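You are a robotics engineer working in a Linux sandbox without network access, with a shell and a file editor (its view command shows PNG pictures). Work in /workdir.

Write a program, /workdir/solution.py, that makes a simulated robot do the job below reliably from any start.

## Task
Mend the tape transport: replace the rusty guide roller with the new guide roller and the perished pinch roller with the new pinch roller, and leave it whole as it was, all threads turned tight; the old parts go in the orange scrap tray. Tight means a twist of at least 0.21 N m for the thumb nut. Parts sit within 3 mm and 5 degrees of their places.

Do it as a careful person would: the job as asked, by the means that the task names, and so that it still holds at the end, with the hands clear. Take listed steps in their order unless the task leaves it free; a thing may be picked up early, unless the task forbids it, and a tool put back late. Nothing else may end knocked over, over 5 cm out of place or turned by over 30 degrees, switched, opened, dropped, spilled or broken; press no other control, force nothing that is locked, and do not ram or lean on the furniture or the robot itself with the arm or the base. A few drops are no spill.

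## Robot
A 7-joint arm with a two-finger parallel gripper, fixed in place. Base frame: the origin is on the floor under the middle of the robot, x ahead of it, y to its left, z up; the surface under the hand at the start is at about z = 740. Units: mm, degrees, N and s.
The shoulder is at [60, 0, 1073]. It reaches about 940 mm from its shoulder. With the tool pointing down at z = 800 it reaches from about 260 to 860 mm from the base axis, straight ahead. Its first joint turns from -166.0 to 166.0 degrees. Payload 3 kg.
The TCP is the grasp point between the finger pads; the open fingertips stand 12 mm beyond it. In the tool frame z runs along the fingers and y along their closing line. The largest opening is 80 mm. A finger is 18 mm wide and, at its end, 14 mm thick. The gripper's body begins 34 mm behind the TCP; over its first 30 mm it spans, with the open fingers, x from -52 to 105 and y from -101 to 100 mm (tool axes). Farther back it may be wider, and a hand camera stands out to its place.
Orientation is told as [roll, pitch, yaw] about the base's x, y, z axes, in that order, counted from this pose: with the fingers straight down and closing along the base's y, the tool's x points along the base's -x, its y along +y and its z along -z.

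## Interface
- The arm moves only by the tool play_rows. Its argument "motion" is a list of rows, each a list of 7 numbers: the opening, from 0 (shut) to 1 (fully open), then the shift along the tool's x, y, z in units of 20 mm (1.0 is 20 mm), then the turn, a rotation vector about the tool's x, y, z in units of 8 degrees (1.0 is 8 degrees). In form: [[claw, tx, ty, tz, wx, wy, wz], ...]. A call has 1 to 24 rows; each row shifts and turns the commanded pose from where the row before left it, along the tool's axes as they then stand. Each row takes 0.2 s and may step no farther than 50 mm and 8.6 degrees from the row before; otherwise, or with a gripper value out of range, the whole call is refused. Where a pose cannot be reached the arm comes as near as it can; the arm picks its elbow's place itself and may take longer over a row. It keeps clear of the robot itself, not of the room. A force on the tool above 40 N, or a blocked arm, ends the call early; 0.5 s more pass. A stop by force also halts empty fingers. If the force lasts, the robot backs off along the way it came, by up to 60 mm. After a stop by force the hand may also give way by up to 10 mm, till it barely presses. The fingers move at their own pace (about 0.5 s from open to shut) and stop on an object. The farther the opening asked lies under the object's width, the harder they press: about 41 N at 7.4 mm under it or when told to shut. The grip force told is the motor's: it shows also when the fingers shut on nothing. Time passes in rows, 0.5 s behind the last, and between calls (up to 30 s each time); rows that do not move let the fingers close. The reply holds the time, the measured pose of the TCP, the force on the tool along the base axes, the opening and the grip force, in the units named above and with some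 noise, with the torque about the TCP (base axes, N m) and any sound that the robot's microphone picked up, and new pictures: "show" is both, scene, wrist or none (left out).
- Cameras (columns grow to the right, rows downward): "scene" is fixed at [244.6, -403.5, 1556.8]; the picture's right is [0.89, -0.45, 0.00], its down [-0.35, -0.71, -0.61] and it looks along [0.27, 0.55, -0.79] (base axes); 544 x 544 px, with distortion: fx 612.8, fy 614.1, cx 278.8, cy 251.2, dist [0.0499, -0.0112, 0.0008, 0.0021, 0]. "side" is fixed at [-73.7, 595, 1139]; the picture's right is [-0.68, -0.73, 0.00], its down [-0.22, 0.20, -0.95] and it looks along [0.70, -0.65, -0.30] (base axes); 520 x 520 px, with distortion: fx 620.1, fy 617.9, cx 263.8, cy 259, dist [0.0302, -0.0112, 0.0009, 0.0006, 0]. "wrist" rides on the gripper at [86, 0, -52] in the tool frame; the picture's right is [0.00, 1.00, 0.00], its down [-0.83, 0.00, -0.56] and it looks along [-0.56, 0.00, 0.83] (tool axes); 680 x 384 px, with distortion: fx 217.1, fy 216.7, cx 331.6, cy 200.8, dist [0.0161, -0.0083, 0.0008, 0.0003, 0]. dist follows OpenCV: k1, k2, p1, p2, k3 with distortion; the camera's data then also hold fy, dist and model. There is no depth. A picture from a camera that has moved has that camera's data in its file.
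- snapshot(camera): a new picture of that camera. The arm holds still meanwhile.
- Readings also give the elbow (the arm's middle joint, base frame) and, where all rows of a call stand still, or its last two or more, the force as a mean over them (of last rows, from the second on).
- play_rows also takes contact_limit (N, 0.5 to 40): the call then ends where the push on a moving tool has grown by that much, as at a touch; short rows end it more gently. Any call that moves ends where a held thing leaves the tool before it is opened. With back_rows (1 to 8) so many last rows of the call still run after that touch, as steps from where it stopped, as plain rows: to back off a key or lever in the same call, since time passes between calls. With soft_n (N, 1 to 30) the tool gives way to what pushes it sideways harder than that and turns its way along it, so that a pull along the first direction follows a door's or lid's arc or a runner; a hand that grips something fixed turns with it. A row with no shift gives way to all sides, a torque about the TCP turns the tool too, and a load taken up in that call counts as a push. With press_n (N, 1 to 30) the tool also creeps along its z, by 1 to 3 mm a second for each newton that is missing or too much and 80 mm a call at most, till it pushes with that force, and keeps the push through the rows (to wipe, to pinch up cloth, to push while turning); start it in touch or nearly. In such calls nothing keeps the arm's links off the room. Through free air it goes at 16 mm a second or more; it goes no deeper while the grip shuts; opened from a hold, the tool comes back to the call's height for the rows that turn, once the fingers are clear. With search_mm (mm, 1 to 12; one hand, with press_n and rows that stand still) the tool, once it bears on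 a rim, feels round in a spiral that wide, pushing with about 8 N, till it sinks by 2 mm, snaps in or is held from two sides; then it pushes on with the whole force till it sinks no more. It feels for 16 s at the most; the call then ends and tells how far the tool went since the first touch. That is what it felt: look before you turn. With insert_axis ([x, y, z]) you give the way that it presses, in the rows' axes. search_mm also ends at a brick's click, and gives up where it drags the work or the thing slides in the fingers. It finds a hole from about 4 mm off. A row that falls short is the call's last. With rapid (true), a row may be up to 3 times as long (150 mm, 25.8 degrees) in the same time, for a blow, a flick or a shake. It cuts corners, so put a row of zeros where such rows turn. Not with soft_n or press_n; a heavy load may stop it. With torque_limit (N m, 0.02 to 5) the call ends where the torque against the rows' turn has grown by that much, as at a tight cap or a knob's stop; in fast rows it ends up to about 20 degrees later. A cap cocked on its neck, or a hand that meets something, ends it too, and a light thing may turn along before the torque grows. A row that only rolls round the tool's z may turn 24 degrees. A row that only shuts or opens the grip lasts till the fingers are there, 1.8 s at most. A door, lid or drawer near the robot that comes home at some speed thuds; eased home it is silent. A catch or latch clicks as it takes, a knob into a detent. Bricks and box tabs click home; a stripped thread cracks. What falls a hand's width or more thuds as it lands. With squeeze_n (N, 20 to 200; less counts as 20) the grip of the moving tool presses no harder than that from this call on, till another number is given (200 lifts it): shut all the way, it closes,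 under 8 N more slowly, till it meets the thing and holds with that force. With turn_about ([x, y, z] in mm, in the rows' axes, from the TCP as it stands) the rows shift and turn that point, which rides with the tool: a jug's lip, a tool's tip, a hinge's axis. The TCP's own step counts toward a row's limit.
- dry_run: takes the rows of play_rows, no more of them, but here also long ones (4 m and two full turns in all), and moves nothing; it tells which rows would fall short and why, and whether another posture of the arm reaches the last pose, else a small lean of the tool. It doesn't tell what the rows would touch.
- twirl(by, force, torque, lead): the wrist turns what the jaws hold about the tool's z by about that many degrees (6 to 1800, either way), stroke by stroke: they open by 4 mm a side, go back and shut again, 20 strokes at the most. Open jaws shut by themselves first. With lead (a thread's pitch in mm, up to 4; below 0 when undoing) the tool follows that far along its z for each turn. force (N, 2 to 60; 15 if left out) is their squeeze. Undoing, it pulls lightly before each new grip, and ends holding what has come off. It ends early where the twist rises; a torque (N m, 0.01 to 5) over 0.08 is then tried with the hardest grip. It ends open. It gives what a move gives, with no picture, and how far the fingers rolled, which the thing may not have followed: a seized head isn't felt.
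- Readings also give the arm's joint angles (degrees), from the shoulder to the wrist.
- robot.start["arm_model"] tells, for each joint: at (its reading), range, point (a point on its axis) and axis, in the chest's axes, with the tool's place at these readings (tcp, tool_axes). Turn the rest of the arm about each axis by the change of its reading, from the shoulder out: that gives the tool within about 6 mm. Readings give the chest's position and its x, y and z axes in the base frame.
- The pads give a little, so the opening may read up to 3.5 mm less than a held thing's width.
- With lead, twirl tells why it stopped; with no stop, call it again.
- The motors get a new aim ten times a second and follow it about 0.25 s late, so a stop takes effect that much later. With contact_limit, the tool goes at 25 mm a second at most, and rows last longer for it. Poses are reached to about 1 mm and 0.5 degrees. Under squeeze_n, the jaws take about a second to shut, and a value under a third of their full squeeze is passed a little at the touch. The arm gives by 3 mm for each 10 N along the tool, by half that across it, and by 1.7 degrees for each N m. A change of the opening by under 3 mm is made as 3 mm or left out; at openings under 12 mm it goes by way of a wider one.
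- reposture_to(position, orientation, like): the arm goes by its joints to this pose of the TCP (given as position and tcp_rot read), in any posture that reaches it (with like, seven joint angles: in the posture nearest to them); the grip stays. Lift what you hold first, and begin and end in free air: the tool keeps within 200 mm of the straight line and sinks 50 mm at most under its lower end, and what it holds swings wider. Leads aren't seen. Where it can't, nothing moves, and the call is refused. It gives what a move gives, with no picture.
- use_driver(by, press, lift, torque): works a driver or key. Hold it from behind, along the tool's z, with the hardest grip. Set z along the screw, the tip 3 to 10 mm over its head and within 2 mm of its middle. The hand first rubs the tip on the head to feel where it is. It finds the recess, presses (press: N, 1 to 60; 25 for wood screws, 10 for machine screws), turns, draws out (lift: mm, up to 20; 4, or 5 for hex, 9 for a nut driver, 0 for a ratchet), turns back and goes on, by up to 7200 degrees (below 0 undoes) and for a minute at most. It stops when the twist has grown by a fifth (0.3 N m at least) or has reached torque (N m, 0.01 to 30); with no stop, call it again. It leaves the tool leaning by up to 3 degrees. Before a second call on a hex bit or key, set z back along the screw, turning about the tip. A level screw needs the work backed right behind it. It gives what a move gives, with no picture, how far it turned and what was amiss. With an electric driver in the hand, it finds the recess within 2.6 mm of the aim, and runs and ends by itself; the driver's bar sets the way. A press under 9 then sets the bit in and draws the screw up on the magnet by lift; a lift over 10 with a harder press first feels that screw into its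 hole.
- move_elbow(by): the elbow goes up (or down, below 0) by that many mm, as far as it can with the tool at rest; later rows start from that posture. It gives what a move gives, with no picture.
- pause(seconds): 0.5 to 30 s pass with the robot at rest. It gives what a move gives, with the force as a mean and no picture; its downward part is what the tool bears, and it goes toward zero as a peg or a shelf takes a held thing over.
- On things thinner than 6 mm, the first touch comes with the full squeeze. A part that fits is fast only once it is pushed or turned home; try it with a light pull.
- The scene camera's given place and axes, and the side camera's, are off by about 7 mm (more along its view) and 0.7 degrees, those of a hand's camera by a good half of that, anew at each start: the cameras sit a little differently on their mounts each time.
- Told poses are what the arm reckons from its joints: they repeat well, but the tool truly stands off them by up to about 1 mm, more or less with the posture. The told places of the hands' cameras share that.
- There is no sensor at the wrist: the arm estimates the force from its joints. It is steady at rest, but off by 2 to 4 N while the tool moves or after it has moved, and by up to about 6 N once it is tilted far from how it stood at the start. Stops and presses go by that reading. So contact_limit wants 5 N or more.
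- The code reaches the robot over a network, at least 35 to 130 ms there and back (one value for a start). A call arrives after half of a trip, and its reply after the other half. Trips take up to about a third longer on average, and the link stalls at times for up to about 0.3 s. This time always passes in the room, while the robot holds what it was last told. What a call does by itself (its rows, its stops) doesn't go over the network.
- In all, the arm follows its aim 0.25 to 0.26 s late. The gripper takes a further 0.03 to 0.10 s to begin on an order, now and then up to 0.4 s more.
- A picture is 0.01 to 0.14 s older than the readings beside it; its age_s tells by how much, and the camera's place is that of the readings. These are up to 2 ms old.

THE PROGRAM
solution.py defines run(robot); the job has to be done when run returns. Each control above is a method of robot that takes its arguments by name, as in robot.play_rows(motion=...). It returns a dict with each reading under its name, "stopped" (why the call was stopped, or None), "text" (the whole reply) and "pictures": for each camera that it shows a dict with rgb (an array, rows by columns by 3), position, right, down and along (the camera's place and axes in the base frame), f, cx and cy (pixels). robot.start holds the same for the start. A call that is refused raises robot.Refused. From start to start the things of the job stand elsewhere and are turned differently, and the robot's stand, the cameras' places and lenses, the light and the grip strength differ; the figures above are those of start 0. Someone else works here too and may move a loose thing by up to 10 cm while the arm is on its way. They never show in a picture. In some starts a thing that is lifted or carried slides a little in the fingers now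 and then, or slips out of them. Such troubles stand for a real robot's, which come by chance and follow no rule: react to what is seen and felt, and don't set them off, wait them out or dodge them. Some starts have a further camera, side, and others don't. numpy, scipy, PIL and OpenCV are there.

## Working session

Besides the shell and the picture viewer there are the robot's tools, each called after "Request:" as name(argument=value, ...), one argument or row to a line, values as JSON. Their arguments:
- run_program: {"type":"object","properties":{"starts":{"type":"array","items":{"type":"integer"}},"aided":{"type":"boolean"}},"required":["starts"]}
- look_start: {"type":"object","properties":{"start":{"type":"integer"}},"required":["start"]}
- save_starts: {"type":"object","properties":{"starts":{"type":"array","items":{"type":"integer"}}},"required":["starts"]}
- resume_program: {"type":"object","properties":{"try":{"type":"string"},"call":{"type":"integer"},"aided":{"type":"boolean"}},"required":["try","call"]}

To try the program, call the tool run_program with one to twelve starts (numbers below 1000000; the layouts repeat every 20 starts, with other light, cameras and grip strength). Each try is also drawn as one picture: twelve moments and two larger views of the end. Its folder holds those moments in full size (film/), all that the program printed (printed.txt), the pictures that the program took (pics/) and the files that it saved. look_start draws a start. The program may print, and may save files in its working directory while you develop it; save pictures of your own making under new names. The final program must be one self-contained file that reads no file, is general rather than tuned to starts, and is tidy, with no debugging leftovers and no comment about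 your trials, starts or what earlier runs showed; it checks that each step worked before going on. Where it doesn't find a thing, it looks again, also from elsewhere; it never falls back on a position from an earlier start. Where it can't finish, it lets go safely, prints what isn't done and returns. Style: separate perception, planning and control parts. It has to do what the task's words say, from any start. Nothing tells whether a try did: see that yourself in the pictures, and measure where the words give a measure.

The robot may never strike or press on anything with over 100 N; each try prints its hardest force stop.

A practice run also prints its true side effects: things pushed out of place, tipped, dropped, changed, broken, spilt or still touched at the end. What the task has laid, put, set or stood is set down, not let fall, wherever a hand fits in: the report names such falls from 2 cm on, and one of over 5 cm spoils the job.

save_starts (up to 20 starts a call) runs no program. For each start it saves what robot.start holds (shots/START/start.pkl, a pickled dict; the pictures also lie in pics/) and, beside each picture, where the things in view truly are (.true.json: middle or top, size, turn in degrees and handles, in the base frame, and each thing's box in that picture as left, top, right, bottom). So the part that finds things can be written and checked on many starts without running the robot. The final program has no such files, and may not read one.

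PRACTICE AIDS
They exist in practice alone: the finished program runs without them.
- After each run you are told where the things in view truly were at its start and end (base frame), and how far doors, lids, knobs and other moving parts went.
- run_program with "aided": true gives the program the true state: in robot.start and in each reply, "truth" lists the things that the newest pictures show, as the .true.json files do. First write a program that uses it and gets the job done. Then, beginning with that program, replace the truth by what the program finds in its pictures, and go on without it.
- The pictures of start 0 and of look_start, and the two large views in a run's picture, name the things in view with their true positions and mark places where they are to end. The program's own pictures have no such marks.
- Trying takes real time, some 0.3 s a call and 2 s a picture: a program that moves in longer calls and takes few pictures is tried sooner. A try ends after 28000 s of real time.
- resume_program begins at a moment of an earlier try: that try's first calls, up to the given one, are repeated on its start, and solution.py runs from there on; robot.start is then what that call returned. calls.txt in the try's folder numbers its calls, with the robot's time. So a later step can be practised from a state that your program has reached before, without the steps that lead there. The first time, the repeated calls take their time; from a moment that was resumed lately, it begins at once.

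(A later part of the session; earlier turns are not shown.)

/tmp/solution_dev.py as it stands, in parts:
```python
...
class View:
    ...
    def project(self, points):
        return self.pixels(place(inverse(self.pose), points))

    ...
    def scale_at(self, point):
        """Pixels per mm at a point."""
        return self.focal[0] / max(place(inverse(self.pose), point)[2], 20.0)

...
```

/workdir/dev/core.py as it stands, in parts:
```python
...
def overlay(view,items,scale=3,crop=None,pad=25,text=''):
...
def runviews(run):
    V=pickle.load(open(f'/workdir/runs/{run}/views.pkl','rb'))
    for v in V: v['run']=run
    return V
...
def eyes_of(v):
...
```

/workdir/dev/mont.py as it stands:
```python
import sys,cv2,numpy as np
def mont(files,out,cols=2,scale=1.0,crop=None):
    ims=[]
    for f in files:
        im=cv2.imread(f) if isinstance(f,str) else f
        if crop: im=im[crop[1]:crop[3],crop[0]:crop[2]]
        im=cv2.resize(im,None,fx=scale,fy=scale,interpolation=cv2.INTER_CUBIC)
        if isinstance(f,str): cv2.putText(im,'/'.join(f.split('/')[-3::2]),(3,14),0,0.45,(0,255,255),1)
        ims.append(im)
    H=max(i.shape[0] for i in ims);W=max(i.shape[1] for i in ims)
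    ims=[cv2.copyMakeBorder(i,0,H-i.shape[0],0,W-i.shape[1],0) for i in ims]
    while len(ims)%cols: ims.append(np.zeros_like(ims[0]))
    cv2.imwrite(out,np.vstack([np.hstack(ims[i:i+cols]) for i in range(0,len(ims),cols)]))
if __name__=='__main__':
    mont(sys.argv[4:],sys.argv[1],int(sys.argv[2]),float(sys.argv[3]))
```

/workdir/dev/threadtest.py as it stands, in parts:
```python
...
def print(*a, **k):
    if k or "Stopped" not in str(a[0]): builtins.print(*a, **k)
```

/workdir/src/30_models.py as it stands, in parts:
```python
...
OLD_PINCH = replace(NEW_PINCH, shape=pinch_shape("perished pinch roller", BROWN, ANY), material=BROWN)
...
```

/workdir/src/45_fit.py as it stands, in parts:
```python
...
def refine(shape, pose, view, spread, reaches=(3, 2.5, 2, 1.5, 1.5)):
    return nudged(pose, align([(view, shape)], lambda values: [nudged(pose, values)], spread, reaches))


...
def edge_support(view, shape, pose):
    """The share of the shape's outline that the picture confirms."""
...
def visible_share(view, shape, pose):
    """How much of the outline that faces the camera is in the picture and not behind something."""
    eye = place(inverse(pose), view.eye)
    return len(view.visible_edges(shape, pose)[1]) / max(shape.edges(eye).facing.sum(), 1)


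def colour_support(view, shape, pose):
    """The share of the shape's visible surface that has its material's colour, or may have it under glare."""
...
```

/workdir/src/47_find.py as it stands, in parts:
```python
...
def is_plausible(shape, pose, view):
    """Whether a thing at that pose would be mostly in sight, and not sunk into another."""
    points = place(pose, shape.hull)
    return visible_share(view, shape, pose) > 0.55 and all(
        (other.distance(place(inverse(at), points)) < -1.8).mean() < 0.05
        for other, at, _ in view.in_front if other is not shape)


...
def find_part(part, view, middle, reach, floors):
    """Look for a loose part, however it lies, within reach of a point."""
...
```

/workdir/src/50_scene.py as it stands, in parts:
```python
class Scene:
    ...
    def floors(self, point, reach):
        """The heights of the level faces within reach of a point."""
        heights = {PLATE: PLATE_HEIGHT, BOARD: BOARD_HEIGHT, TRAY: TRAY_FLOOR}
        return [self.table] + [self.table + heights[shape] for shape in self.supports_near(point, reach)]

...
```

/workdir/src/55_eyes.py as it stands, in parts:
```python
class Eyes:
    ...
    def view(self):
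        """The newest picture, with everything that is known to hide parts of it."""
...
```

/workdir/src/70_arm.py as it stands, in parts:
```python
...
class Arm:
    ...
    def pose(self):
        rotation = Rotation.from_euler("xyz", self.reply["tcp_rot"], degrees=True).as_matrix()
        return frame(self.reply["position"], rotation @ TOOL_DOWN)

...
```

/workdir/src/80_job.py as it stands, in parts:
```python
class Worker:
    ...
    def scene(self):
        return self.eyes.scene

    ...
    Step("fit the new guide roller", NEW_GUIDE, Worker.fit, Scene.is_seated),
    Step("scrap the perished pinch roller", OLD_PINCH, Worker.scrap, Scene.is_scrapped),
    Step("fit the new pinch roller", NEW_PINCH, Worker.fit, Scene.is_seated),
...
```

```bash
cd /workdir/dev; sed -n '/^def runviews/,$p' core.py; head -12 core.py; cat > lying.py <<'EOF'
from core import *
import time
V = runviews('024_start118')
true = V[75]['poses']['perished pinch roller']
for k in (30,31,32,33,34,35,36,37,61,62,71,72):
    e = eyes_of(V[k]); e.scene.poses.pop(OLD_PINCH.shape, None); view = e.view
    p = refine(OLD_PINCH.shape, true, view, (2,2,2,3,3,3))
    t0=time.time()
    s = find_part(OLD_PINCH, view, true[:3,3]+[20,10,0], 160, e.scene.floors(true[:3,3],160))
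    print(k, f"true: edge {edge_support(view,OLD_PINCH.shape,p):.2f} col {colour_support(view,OLD_PINCH.shape,p):.2f} vis {visible_share(view,OLD_PINCH.shape,p):.2f} pl {is_plausible(OLD_PINCH.shape,p,view)} | found {s and round(s.score,2)} {s and np.round(s.pose[:3,3]-true[:3,3])} {time.time()-t0:.0f}s")
EOF
python lying.py
```

```text
def runviews(run):
    V=pickle.load(open(f'/workdir/runs/{run}/views.pkl','rb'))
    for v in V: v['run']=run
    return V
class FakeArm: pass
def eyes_of(v):
    if 'png' in v: rgb=cv2.imdecode(v['png'],1)
    else:
        f=[f for f in sorted(glob.glob(f"/workdir/runs/{v['run']}/pics/*_wrist.json")) if np.allclose(json.load(open(f))['position'],v['pic']['position'],atol=.06)][0]
        rgb=cv2.imread(f[:-4]+'png')[:,:,::-1].copy()
    pic=dict(v['pic'],rgb=rgb)
    a=FakeArm(); a.opening=v['opening']; a.part=BYNAME.get(v['part']); a.held=v['held']
    e=Eyes(None,a); e.correction=v['correction']; e.newest=View(pic,v['correction'])
    e.scene=Scene(v['poses']['plate']); e.scene.poses={SHAPES[n]:p for n,p in v['poses'].items()}
    return e
import glob,os
_src=''.join(open(f).read() for f in sorted(glob.glob('/workdir/src/*.py')))
open('/tmp/solution_dev.py','w').write(_src)
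exec(compile(_src,'/tmp/solution_dev.py','exec'))
import pickle,json,sys,time
sys.path.insert(0,'/workdir/dev')
from mont import mont
np.set_printoptions(precision=2,suppress=True,linewidth=200)
def overlay(view,items,scale=3,crop=None,pad=25,text=''):
    im=cv2.resize(np.clip(view.image,0,255).astype(np.uint8)[:,:,::-1],None,fx=scale,fy=scale,interpolation=cv2.INTER_CUBIC)
    allp=[]
    for shape,pose in items:
30 true: edge 0.47 col 1.00 vis 1.00 pl True | found 0.22 [ 4. -9.  6.] 3s
31 true: edge 0.57 col 0.86 vis 1.00 pl True | found 0.36 [-2.  1.  8.] 2s
32 true: edge 0.62 col 0.87 vis 1.00 pl True | found 0.27 [ 3. -3.  3.] 4s
33 true: edge 0.51 col 0.86 vis 1.00 pl True | found 0.32 [13. -4. -1.] 4s
34 true: edge 0.58 col 0.84 vis 1.00 pl True | found 0.29 [12.  6. 29.] 2s
35 true: edge 0.52 col 1.00 vis 0.97 pl True | found 0.26 [10. -3.  7.] 2s
36 true: edge 0.48 col 1.00 vis 1.00 pl True | found 0.26 [ 9. -7.  9.] 3s
37 true: edge 0.44 col 0.92 vis 1.00 pl True | found 0.26 [-27. -16.  22.] 2s
61 true: edge 0.39 col 0.70 vis 0.97 pl True | found 0.32 [ 7. -1. -2.] 3s
62 true: edge 0.49 col 1.00 vis 1.00 pl True | found 0.26 [-4.  4.  8.] 4s
71 true: edge 0.56 col 1.00 vis 1.00 pl True | found 0.2 [-3. -4. 22.] 3s
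72 true: edge 0.47 col 1.00 vis 1.00 pl True | found 0.45 [-2.  1.  1.] 2s
```

```bash
cd /workdir/dev; python - <<'EOF'
from core import *
V = runviews('024_start118')
true = V[75]['poses']['perished pinch roller']
ims=[]
for k in (30,32,33,36,62,75):
    e = eyes_of(V[k]); e.scene.poses.pop(OLD_PINCH.shape, None); view = e.view
    p = refine(OLD_PINCH.shape, true, view, (2,2,2,3,3,3))
    ims.append(overlay(view,[(OLD_PINCH.shape,p)],scale=4,pad=12,text=str(k)))
mont(ims,'../pics/m.png',3)
EOF
```

```text
(no output)
```

View /workdir/pics/m.png

```text
read_image /workdir/pics/m.png failed: ret.returncode=1, ret.stderr=b'convert: the picture is 8160x3072 pixels; each side may be at most 4096\n'
```

```bash
cd /workdir/dev; python - <<'EOF'
from core import *
V = runviews('024_start118')
true = V[75]['poses']['perished pinch roller']
ims=[]
for k in (30,32,33,36,62,75):
    e = eyes_of(V[k]); e.scene.poses.pop(OLD_PINCH.shape, None); view = e.view
    p = refine(OLD_PINCH.shape, true, view, (2,2,2,3,3,3))
    ims.append(cv2.resize(overlay(view,[(OLD_PINCH.shape,p)],scale=4,crop=True,pad=12,text=str(k)),(330,330)))
cv2.imwrite('../pics/m.png',np.vstack([np.hstack(ims[:3]),np.hstack(ims[3:])]))
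EOF
```

```text
Traceback (most recent call last):
  File "<stdin>", line 8, in <module>
  File "/workdir/dev/core.py", line 21, in overlay
    if crop: im=im[int(crop[1]*scale):int(crop[3]*scale),int(crop[0]*scale):int(crop[2]*scale)].copy()
                       ~~~~^^^
TypeError: 'bool' object is not subscriptable
```

View /workdir/pics/m.png

```text
read_image /workdir/pics/m.png failed: ret.returncode=1, ret.stderr=b'convert: the picture is 8160x3072 pixels; each side may be at most 4096\n'
```

```bash
cd /workdir/dev; python - <<'EOF'
from core import *
V = runviews('024_start118')
true = V[75]['poses']['perished pinch roller']
ims=[]
for k in (30,32,33,36,62,75):
    e = eyes_of(V[k]); e.scene.poses.pop(OLD_PINCH.shape, None); view = e.view
    p = refine(OLD_PINCH.shape, true, view, (2,2,2,3,3,3))
    c=view.project(p[:3,3]); r=32*view.scale_at(p[:3,3])
    ims.append(cv2.resize(overlay(view,[(OLD_PINCH.shape,p)],scale=4,crop=(max(c[0]-r,0),max(c[1]-r,0),c[0]+r,c[1]+r),text=str(k)),(330,330)))
cv2.imwrite('../pics/m.png',np.vstack([np.hstack(ims[:3]),np.hstack(ims[3:])]))
EOF
```

```text
(no output)
```

View /workdir/pics/m.png

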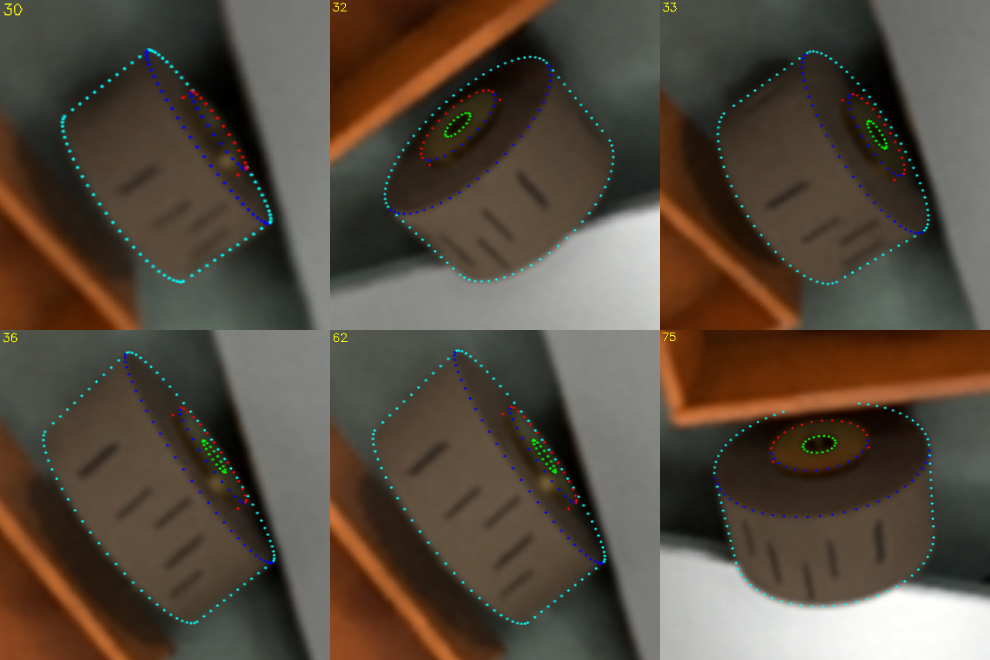

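```bash
cd /workdir && wc -l src/* && cat src/10_geometry.py src/20_shapes.py src/30_models.py
```

```text
  127 src/10_geometry.py
  232 src/20_shapes.py
  160 src/30_models.py
  142 src/40_view.py
  124 src/45_fit.py
  248 src/47_find.py
   78 src/50_scene.py
   83 src/55_eyes.py
  270 src/60_plan.py
  134 src/70_arm.py
  402 src/80_job.py
 2000 total
"""Mend the tape transport: swap both rollers, refit the bridge and tighten the thumb nut.

Lengths are in mm, angles in degrees, forces in N. Poses are 4 x 4 matrices.
The file has five parts: geometry, models of the things, perception, planning and control;
the job itself comes last.
"""
from collections import namedtuple
from contextlib import suppress
from copy import copy
from dataclasses import dataclass, replace
from functools import cached_property, lru_cache, partial

import cv2
import numpy as np
from scipy.optimize import least_squares
from scipy.spatial.transform import Rotation

# ======================================================================================
# Geometry
# ======================================================================================

UP = np.array([0.0, 0.0, 1.0])
TOOL_DOWN = np.diag([-1.0, 1.0, -1.0])


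def frame(position=(0, 0, 0), rotation=None):
    pose = np.eye(4)
    pose[:3, 3] = position
    if rotation is not None:
        pose[:3, :3] = rotation
    return pose


def turn(vector):
    """The rotation matrix of a rotation vector in degrees."""
    return cv2.Rodrigues(np.radians(np.asarray(vector, float)))[0]


def turn_vector(rotation):
    return Rotation.from_matrix(rotation).as_rotvec(degrees=True)


def about_z(angle):
    return turn([0, 0, angle])


def inverse(pose):
    return frame(-pose[:3, :3].T @ pose[:3, 3], pose[:3, :3].T)


def place(pose, points):
    return np.asarray(points, float) @ pose[:3, :3].T + pose[:3, 3]


def shifted(pose, step):
    return frame(pose[:3, 3] + step, pose[:3, :3])


def raised(pose, height):
    return shifted(pose, height * UP)


def unit(vectors):
    return vectors / np.maximum(np.linalg.norm(vectors, axis=-1, keepdims=True), 1e-9)


def wrap(angle):
    return (angle + 180.0) % 360.0 - 180.0


def bearing(vector):
    return float(np.degrees(np.arctan2(vector[1], vector[0])))


def heading(angle):
    return about_z(angle)[:, 0]


def angle_between(a, b):
    return float(np.degrees(np.arccos(np.clip(unit(a) @ unit(b), -1, 1))))


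def turn_onto(a, b):
    """The smallest rotation that takes direction a to direction b."""
    axis = np.cross(a, b)
    if np.linalg.norm(axis) < 1e-9:
        axis = np.cross(a, [0.6, 0.8, 0.001])
    return turn(unit(axis) * angle_between(a, b))


def tilt_of(pose):
    return angle_between(pose[:3, 2], UP)


def level(pose):
    """The pose turned upright."""
    return frame(pose[:3, 3], turn_onto(pose[:3, 2], UP) @ pose[:3, :3])


def flat_distance(a, b):
    return float(np.hypot(a[0] - b[0], a[1] - b[1]))


def tool_pose(position, yaw, pitch=0.0):
    """The tool pointing down; at yaw 0 the camera is on its -x side, and pitch raises it."""
    return frame(position, about_z(yaw) @ turn([0, pitch, 0]) @ TOOL_DOWN)


def yaw_of(tool):
    return bearing(tool[:3, 1]) - 90.0


def nudged(pose, change):
    """The pose after a shift and a turn about its own origin, both in the outer axes."""
    return frame(pose[:3, 3] + change[:3], turn(change[3:]) @ pose[:3, :3])


def difference(pose, origin):
    """The nudge that takes origin to pose."""
    return np.r_[pose[:3, 3] - origin[:3, 3], turn_vector(pose[:3, :3] @ origin[:3, :3].T)]


def straight(start, goal, step, turn_step=8.0):
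    """Evenly spaced poses that lead from start, left out, to goal."""
    change = difference(goal, start)
    count = int(np.ceil(max(np.linalg.norm(change[:3]) / step, np.linalg.norm(change[3:]) / turn_step, 1)))
    return [nudged(start, change * (k + 1) / count) for k in range(count)]

# ======================================================================================
# Models of the things
# ======================================================================================

# What sets the inner side of an edge apart from the outer one. A crease lies between two
# visible faces and may not show at all.
CREASE, ANY, DARKER, REDDER, YELLOWER = range(5)

Edges = namedtuple("Edges", "points tangents outward cue facing")


def join_edges(pieces):
    return Edges(*(np.concatenate(column) for column in zip(*pieces)))


def crease(points, tangents, face_a, face_b, eye, cue):
    """Edge samples between two faces; the cue holds only where they form an outline."""
    points, tangents, face_a, face_b = np.broadcast_arrays(points, tangents, face_a, face_b)
    sees_a = ((eye - points) * face_a).sum(1) > 0
    sees_b = ((eye - points) * face_b).sum(1) > 0
    return Edges(points, tangents, unit(face_a + face_b), np.where(sees_a & sees_b, CREASE, cue),
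                 sees_a | sees_b)


def spokes(radius, spacing=2.0):
    count = max(12, int(2 * np.pi * radius / spacing))
    angles = np.linspace(0, 2 * np.pi, count, endpoint=False)
    return np.stack([np.cos(angles), np.sin(angles), np.zeros(count)], 1)


def along(a, b, spacing):
    """Points on the segment from a to b that stay clear of its ends."""
    a, b = np.asarray(a, float), np.asarray(b, float)
    count = max(3, int(np.linalg.norm(b - a) / spacing))
    return a + np.outer((np.arange(count) + 1) / (count + 1), b - a)


class Cylinder:
    """A solid round a vertical axis."""

    def __init__(self, radius, bottom, top, material=None, at=(0, 0), cue=ANY, rims=True):
        self.radius, self.bottom, self.top = radius, bottom, top
        self.material, self.cue, self.rims = material, cue, rims
        self.at = np.array([*at, 0.0])

    def edges(self, eye):
        pieces = []
        radial = spokes(self.radius)
        for height, side in ((self.top, UP), (self.bottom, -UP)) if self.rims else ():
            rim = self.at + self.radius * radial + height * UP
            pieces.append(crease(rim, np.cross(UP, radial), radial, side, eye, self.cue))
        to_eye = eye - self.at
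        reach = np.hypot(*to_eye[:2])
        spread = np.degrees(np.arccos(min(1.0, self.radius / max(reach, 1e-6))))
        for sign in (-1, 1):
            out = heading(bearing(to_eye) + sign * spread)
            foot = self.at + self.radius * out
            line = along(foot + self.bottom * UP, foot + self.top * UP, 2.0)
            ones = np.ones((len(line), 1))
            useful = reach > 1.5 * self.radius and self.top - self.bottom > 5
            pieces.append(Edges(line, ones * UP, ones * out, np.full(len(line), self.cue),
                                np.full(len(line), useful)))
        return join_edges(pieces)

    def surface(self):
        """Points on the faces, with their normals."""
        radial = spokes(self.radius, 6.0)
        points, normals = [], []
        for share in (0.3, 0.7) if self.top - self.bottom > 5 else ():
            points.append(self.radius * radial + (self.bottom + share * (self.top - self.bottom)) * UP)
            normals.append(radial)
        for height, side in ((self.top, UP), (self.bottom, -UP)):
            for share in (0.6, 0.8):
                points.append(share * self.radius * radial + height * UP)
                normals.append(np.broadcast_to(side, radial.shape))
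        return self.at + np.concatenate(points), np.concatenate(normals)

    def hull(self):
        """Points all over the solid, for telling how near something comes."""
        rings = [radius * spokes(radius, 4.0) for radius in np.arange(self.radius, 0, -6.0)]
        heights = np.linspace(self.bottom, self.top, 2 + int((self.top - self.bottom) / 6))
        return self.at + np.concatenate([rings[0] + height * UP for height in heights]
                                        + [ring + height * UP for ring in rings[1:]
                                           for height in (self.bottom, self.top)])

    def blocks(self, points, eye, margin):
        """Whether the line from each point to the eye passes through the solid."""
        start, step = points - self.at, eye - points
        near, far = slab(start[:, 2], step[:, 2], self.bottom - margin, self.top + margin)
        a = np.maximum((step[:, :2] ** 2).sum(1), 1e-9)
        b = (start[:, :2] * step[:, :2]).sum(1)
        c = (start[:, :2] ** 2).sum(1) - (self.radius + margin) ** 2
        root = np.sqrt(np.maximum(b * b - a * c, 0))
        return (np.maximum(np.maximum(near, (-b - root) / a), 0)
                < np.minimum(np.minimum(far, (root - b) / a), 1))

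    def distance(self, points):
        """Distance of points from the solid, negative inside."""
        radial = np.hypot(*(points - self.at)[..., :2].T) - self.radius
        axial = np.maximum(self.bottom - points[..., 2], points[..., 2] - self.top)
        return outside(np.stack([radial, axial], -1))


class Box:
    def __init__(self, low, high, material=None, cue=ANY, spacing=3.0):
        self.low, self.high = np.array(low, float), np.array(high, float)
        self.material, self.cue, self.spacing = material, cue, spacing

    def edges(self, eye):
        pieces = []
        axes = np.eye(3)
        for i, j, k in ((0, 1, 2), (1, 2, 0), (2, 0, 1)):
            for sign_j, sign_k in ((-1, -1), (-1, 1), (1, -1), (1, 1)):
                a = np.where(sign_j * axes[j] + sign_k * axes[k] > 0, self.high, self.low)
                line = along(a, a + axes[i] * (self.high - self.low), self.spacing)
                piece = crease(line, axes[i], sign_j * axes[j], sign_k * axes[k], eye, self.cue)
                pieces.append(piece._replace(facing=piece.facing & (self.high[i] - self.low[i] > 6)))
        return join_edges(pieces)

    def surface(self):
        size = self.high - self.low
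        inner = [np.linspace(0, 1, max(2, int(length / 7)) + 2)[1:-1] for length in size]
        points, normals = [], []
        for axis in range(3):
            for end in (0, 1):
                shares = [[end] if i == axis else inner[i] for i in range(3)]
                grid = np.stack(np.meshgrid(*shares), -1).reshape(-1, 3)
                points.append(self.low + grid * size)
                normals.append(np.broadcast_to(np.eye(3)[axis] * (2 * end - 1), grid.shape))
        return np.concatenate(points), np.concatenate(normals)

    def hull(self):
        size = self.high - self.low
        spacing = max(5.0, np.median(size) / 15)
        shares = [np.linspace(0, 1, 2 + int(length / spacing)) for length in size]
        grid = np.stack(np.meshgrid(*shares), -1).reshape(-1, 3)
        return self.low + grid[(grid % 1 == 0).any(1)] * size

    def blocks(self, points, eye, margin):
        near, far = slab(points, eye - points, self.low - margin, self.high + margin)
        return np.maximum(near.max(1), 0) < np.minimum(far.min(1), 1)

    def distance(self, points):
        return outside(np.maximum(self.low - points, points - self.high))


def slab(start, step, low, high):
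    """The stretch of start + t * step that lies between low and high."""
    step = np.where(np.abs(step) < 1e-9, 1e-9, step)
    a, b = (low - start) / step, (high - start) / step
    return np.minimum(a, b), np.maximum(a, b)


def outside(excess):
    return np.linalg.norm(np.maximum(excess, 0), axis=-1) + np.minimum(excess.max(-1), 0)


class Mark:
    """A flat outline on a face, such as a hole or a label."""

    def __init__(self, points, outward, normal, cue):
        self.points, self.normal, self.cue = points, np.asarray(normal, float), cue
        self.outward = np.broadcast_to(np.asarray(outward, float), points.shape)

    def edges(self, eye):
        return Edges(self.points, np.cross(self.normal, self.outward), self.outward,
                     np.full(len(self.points), self.cue),
                     unit(eye - self.points) @ self.normal > 0.15)


def hole(radius, centre, normal=UP):
    radial = spokes(radius, 1.0)
    return Mark(centre + radius * radial, radial, normal, DARKER)


def rectangle(centre, length, width, cue, spacing=1.5, corner=0.5):
    """The four sides of a level rectangle, without its corners."""
    x, y = np.array([1.0, 0, 0]), np.array([0, 1.0, 0])
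    sides = []
    for out, half, run, span in ((x, length / 2, y, width / 2), (y, width / 2, x, length / 2)):
        for sign in (-1, 1):
            middle = centre + sign * half * out
            line = along(middle - (span - corner) * run, middle + (span - corner) * run, spacing)
            sides.append(Mark(line, sign * out, UP, cue))
    return sides


class Shape:
    """A rigid thing: its solids, and the outlines that a picture is matched with."""

    def __init__(self, name, solids, marks=(), outlined=None):
        self.name, self.solids = name, list(solids)
        self.outlines = list(marks) + (self.solids if outlined is None else list(outlined))

    @cached_property
    def hull(self):
        return np.concatenate([solid.hull() for solid in self.solids])

    @cached_property
    def bounds(self):
        return self.hull.min(0), self.hull.max(0)

    def underside(self, pose):
        """The height of the shape's lowest point."""
        return float((self.hull @ pose[2, :3]).min() + pose[2, 3])

    def blocks(self, points, eye, margin):
        hit = np.zeros(len(points), bool)
        for solid in self.solids:
            hit |= solid.blocks(points, eye, margin)
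        return hit

    def edges(self, eye):
        """All edge samples; `facing` tells which of them the eye can see."""
        edges = join_edges([outline.edges(eye) for outline in self.outlines])
        hidden = self.blocks(edges.points + 0.1 * edges.outward, eye, -0.15)
        return edges._replace(facing=edges.facing & ~hidden)

    def patches(self, eye):
        """Visible points of the surface, for each material."""
        for solid in self.solids:
            if solid.material is None:
                continue
            points, normals = solid.surface()
            seen = (unit(eye - points) * normals).sum(1) > 0.25
            seen &= ~self.blocks(points + 0.3 * normals, eye, -0.1)
            yield solid.material, points[seen]

    def distance(self, points):
        return np.min([solid.distance(points) for solid in self.solids], axis=0)



# A material is a range of brightness, of red against green and of blue against green.
RED = ((2.8, 5.6), (0.68, 3.0), (-0.45, 0.35))
ORANGE = ((2.8, 5.6), (0.42, 1.6), (-1.9, -0.4))
BRASS = ((3.1, 5.6), (0.02, 0.47), (-1.4, -0.48))
WOOD = ((3.9, 5.6), (0.06, 0.40), (-0.65, -0.22))
BLACK = ((0.0, 4.25), (-0.13, 0.15), (-0.24, 0.15))
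BROWN = ((3.1, 4.8), (0.08, 0.38), (-0.45, -0.10))
RUST = ((2.8, 4.8), (0.36, 0.74), (-0.65, -0.14))
STEEL = ((3.9, 5.7), (-0.10, 0.17), (-0.24, 0.12))

# The plate's frame lies in the middle of its top; y points from the rollers to the heads.
PLATE_HEIGHT, BOARD_HEIGHT, TRAY_FLOOR = 22.0, 9.0, 4.0
GUIDE_PIN, POST, PINCH_PIN, CAPSTAN = (-46.0, -34.0), (0.0, -34.0), (46.0, -34.0), (58.3, -9.7)
PIN_TOP, STUD_TOP, PITCH = 46.0, 53.0, 1.0
LEDGES = (30.0, 36.0, 45.5)     # heights over the plate at which a fallen part may come to rest
NUT_RISE = 5.5      # how far above its seat the nut leaves its thread
TIGHT = 0.21        # the twist in N m from which it counts as tight
TABLE = 740.0


def plate_shape():
    block = Box([-75, 27.85, 0], [35, 61.05, 5.2], cue=DARKER)
    solids = [Box([-119, -74, -PLATE_HEIGHT], [119, 74, 0]), block]
    solids += [Box([x - 12, 31, 0], [x + 12, 57, 30]) for x in (-56, -20, 16)]
    solids += [Cylinder(8.5, 0, 37, at=POST), Cylinder(3, 37, STUD_TOP, at=POST),
               Cylinder(3.5, 0, 37, at=CAPSTAN), Cylinder(7, 0, 4, at=CAPSTAN)]
    for pin in (GUIDE_PIN, PINCH_PIN):
        solids += [Cylinder(6, 0, 12, at=pin), Cylinder(3, 12, PIN_TOP, at=pin)]
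    marks = rectangle(np.array([0, 0, 0.35]), 238.5, 148.4, ANY, spacing=4.0, corner=8.0)
    for x, y, length in ((-46, -66, 29.8), (46, -66, 29.8), (80.2, 44, 39.8)):
        marks += rectangle(np.array([x, y, 0.5]), length, 8.9, DARKER, spacing=2.0)
    return Shape("plate", solids, marks, [block])


def tray_shape():
    walls = [Box([-65, y, 0], [65, y + 4, 30], ORANGE) for y in (-55, 51)]
    walls += [Box([x, -55, 0], [x + 4, 55, 30], ORANGE) for x in (-65, 61)]
    return Shape("scrap tray", walls + [Box([-65, -55, 0], [65, 55, TRAY_FLOOR], ORANGE)],
                 outlined=[Box([-65, -55, 0], [65, 55, 30], cue=REDDER)])


def board_shape():
    """The board's outline doesn't tell which way round it lies, so pegs are allowed for both ways."""
    wood = Box([-65, -50, 0], [65, 50, BOARD_HEIGHT], WOOD, YELLOWER)
    pegs = [Cylinder(3, BOARD_HEIGHT, 21, at=(side * x, side * 10)) for side in (-1, 1) for x in (-34, 30)]
    return Shape("roller board", [wood] + pegs, outlined=[wood])


def bore(radius, half_height, x=0.0):
    return [hole(radius, np.array([x, 0, side * half_height]), side * UP) for side in (-1, 1)]


def guide_shape(name, flanges, waist):
    return Shape(name, [Cylinder(15.5, 9, 12, flanges), Cylinder(15.5, -12, -9, flanges),
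                        Cylinder(12, -9, 9, waist, rims=False)], bore(3.2, 12))


def pinch_shape(name, material, cue):
    return Shape(name, [Cylinder(20, -10, 10, material, cue=cue),
                        Cylinder(9, -12, 12, BRASS, cue=YELLOWER)], bore(3.05, 12))


def nut_shape():
    return Shape("thumb nut", [Cylinder(13.8, -2.5, 7.5, BRASS), Cylinder(7, -7.5, -2.5, BRASS)], bore(3.05, 7.5))


def bridge_shape():
    return Shape("roller bridge", [Box([-56, -9, -4], [56, 9, 4], RED, REDDER)],
                 [mark for x in (-46, 0, 46) for mark in bore(3.5, 4, x)])


@dataclass(frozen=True, eq=False)
class Part:
    """A part of the transport. Its frame lies in its middle, with z along its bore."""
    shape: Shape
    material: tuple
    width: float
    height: float
    grip_height: float      # how far above its middle the TCP takes it
    seat: np.ndarray        # its place in the plate's frame
    pin_top: float          # the height over the plate of the pin that it goes on
    round: bool = True
    reversible: bool = True

    @property
    def name(self):
        return self.shape.name


def upright(part, pose, up=UP):
    """The pose, named so that the part's z points upward if it looks the same either way up."""
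    if part.reversible and pose[:3, 2] @ up < 0:
        return pose @ np.diag([1.0, -1.0, -1.0, 1.0])
    return pose


SUPPORTS = PLATE, TRAY, BOARD = plate_shape(), tray_shape(), board_shape()
LEAFLET = Shape("leaflet", [Box([-215, 180, -PLATE_HEIGHT], [215, 380, 250])])

NEW_GUIDE = Part(guide_shape("new guide roller", STEEL, None), STEEL, 31, 24, 8.0,
                 frame([*GUIDE_PIN, 24]), PIN_TOP)
NEW_PINCH = Part(pinch_shape("new pinch roller", BLACK, DARKER), BLACK, 40, 24, 4.0,
                 frame([*PINCH_PIN, 24]), PIN_TOP)
OLD_GUIDE = replace(NEW_GUIDE, shape=guide_shape("rusty guide roller", RUST, RUST), material=RUST)
OLD_PINCH = replace(NEW_PINCH, shape=pinch_shape("perished pinch roller", BROWN, ANY), material=BROWN)
BRIDGE = Part(bridge_shape(), RED, 18, 8, 9.2, frame([*POST, 41]), STUD_TOP, round=False)
NUT = Part(nut_shape(), BRASS, 28, 15, 8.5, frame([*POST, 52.5]), STUD_TOP, reversible=False)
PARTS = (NEW_GUIDE, NEW_PINCH, OLD_GUIDE, OLD_PINCH, BRIDGE, NUT)


def assembly_shape():
    """The plate as it is found, with the rollers, the bridge and the nut on it."""
    x, y = POST
    bridge = Box([x - 56, y - 9, 37], [x + 56, y + 9, 45], RED, REDDER)
    nut = Cylinder(13.8, 50, 60, BRASS, POST, YELLOWER)
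    rollers = [Cylinder(15.5, 12, 36, at=GUIDE_PIN), Cylinder(20, 14, 34, at=PINCH_PIN)]
    return Shape("tape transport", PLATE.solids + rollers + [bridge, nut], PLATE.outlines, [bridge, nut])


ASSEMBLY = assembly_shape()

# The hand, in the tool's frame.
FULL_OPENING, FINGERTIP = 80.0, 11.8
CAMERA_MOUNT = frame([86.3, 0, -51.4], turn_onto(UP, np.array([-0.562, 0, 0.8271])) @ about_z(90))


def finger_boxes(opening, margin):
    boxes = []
    for thickness, low, high in ((14, -8, FINGERTIP), (24, -40, -8)):
        near, far = opening / 2, opening / 2 + thickness + margin
        boxes += [Box([-9.5 - margin, a, low], [9.5 + margin, b, high]) for a, b in ((near, far), (-far, -near))]
    return boxes


def finger_shape(opening):
    return Shape("fingers", finger_boxes(opening, 0))


@lru_cache(maxsize=None)
def hand_shape(opening, margin=0):
    """The fingers, the gripper's body, its camera and the wrist, widened by a margin."""
    body = [([-52, -101, -110], [52, 101, -34]), ([0, -32, -110], [110, 32, -34]),
            ([-65, -65, -260], [65, 65, -110])]
    return Shape("hand", finger_boxes(opening, margin)
                 + [Box(np.subtract(low, margin), np.add(high, margin)) for low, high in body])


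def pad_shape(opening):
    """The outlines of the dark finger pads, which tell where the hand's camera sits."""
    marks = []
    for side in (-1, 1):
        inner, outer = side * (opening / 2 + 1), side * (opening / 2 + 9.2)
        front, sideways = np.array([1.0, 0, 0]), np.array([0.0, side, 0])
        marks += [Mark(along([9.24, outer, -6], [9.24, outer, 8], 1), sideways, front, DARKER),
                  Mark(along([8, outer, -5.6], [-8, outer, -5.6], 1), sideways, -UP, DARKER),
                  Mark(along([9.24, inner, 8.8], [9.24, outer, 8.8], 1), UP, front, DARKER),
                  Mark(along([-9.8, inner, -5.6], [-9.8, outer - side, -5.6], 1), -front, -UP, DARKER)]
    return Shape("pads", [], marks)
```

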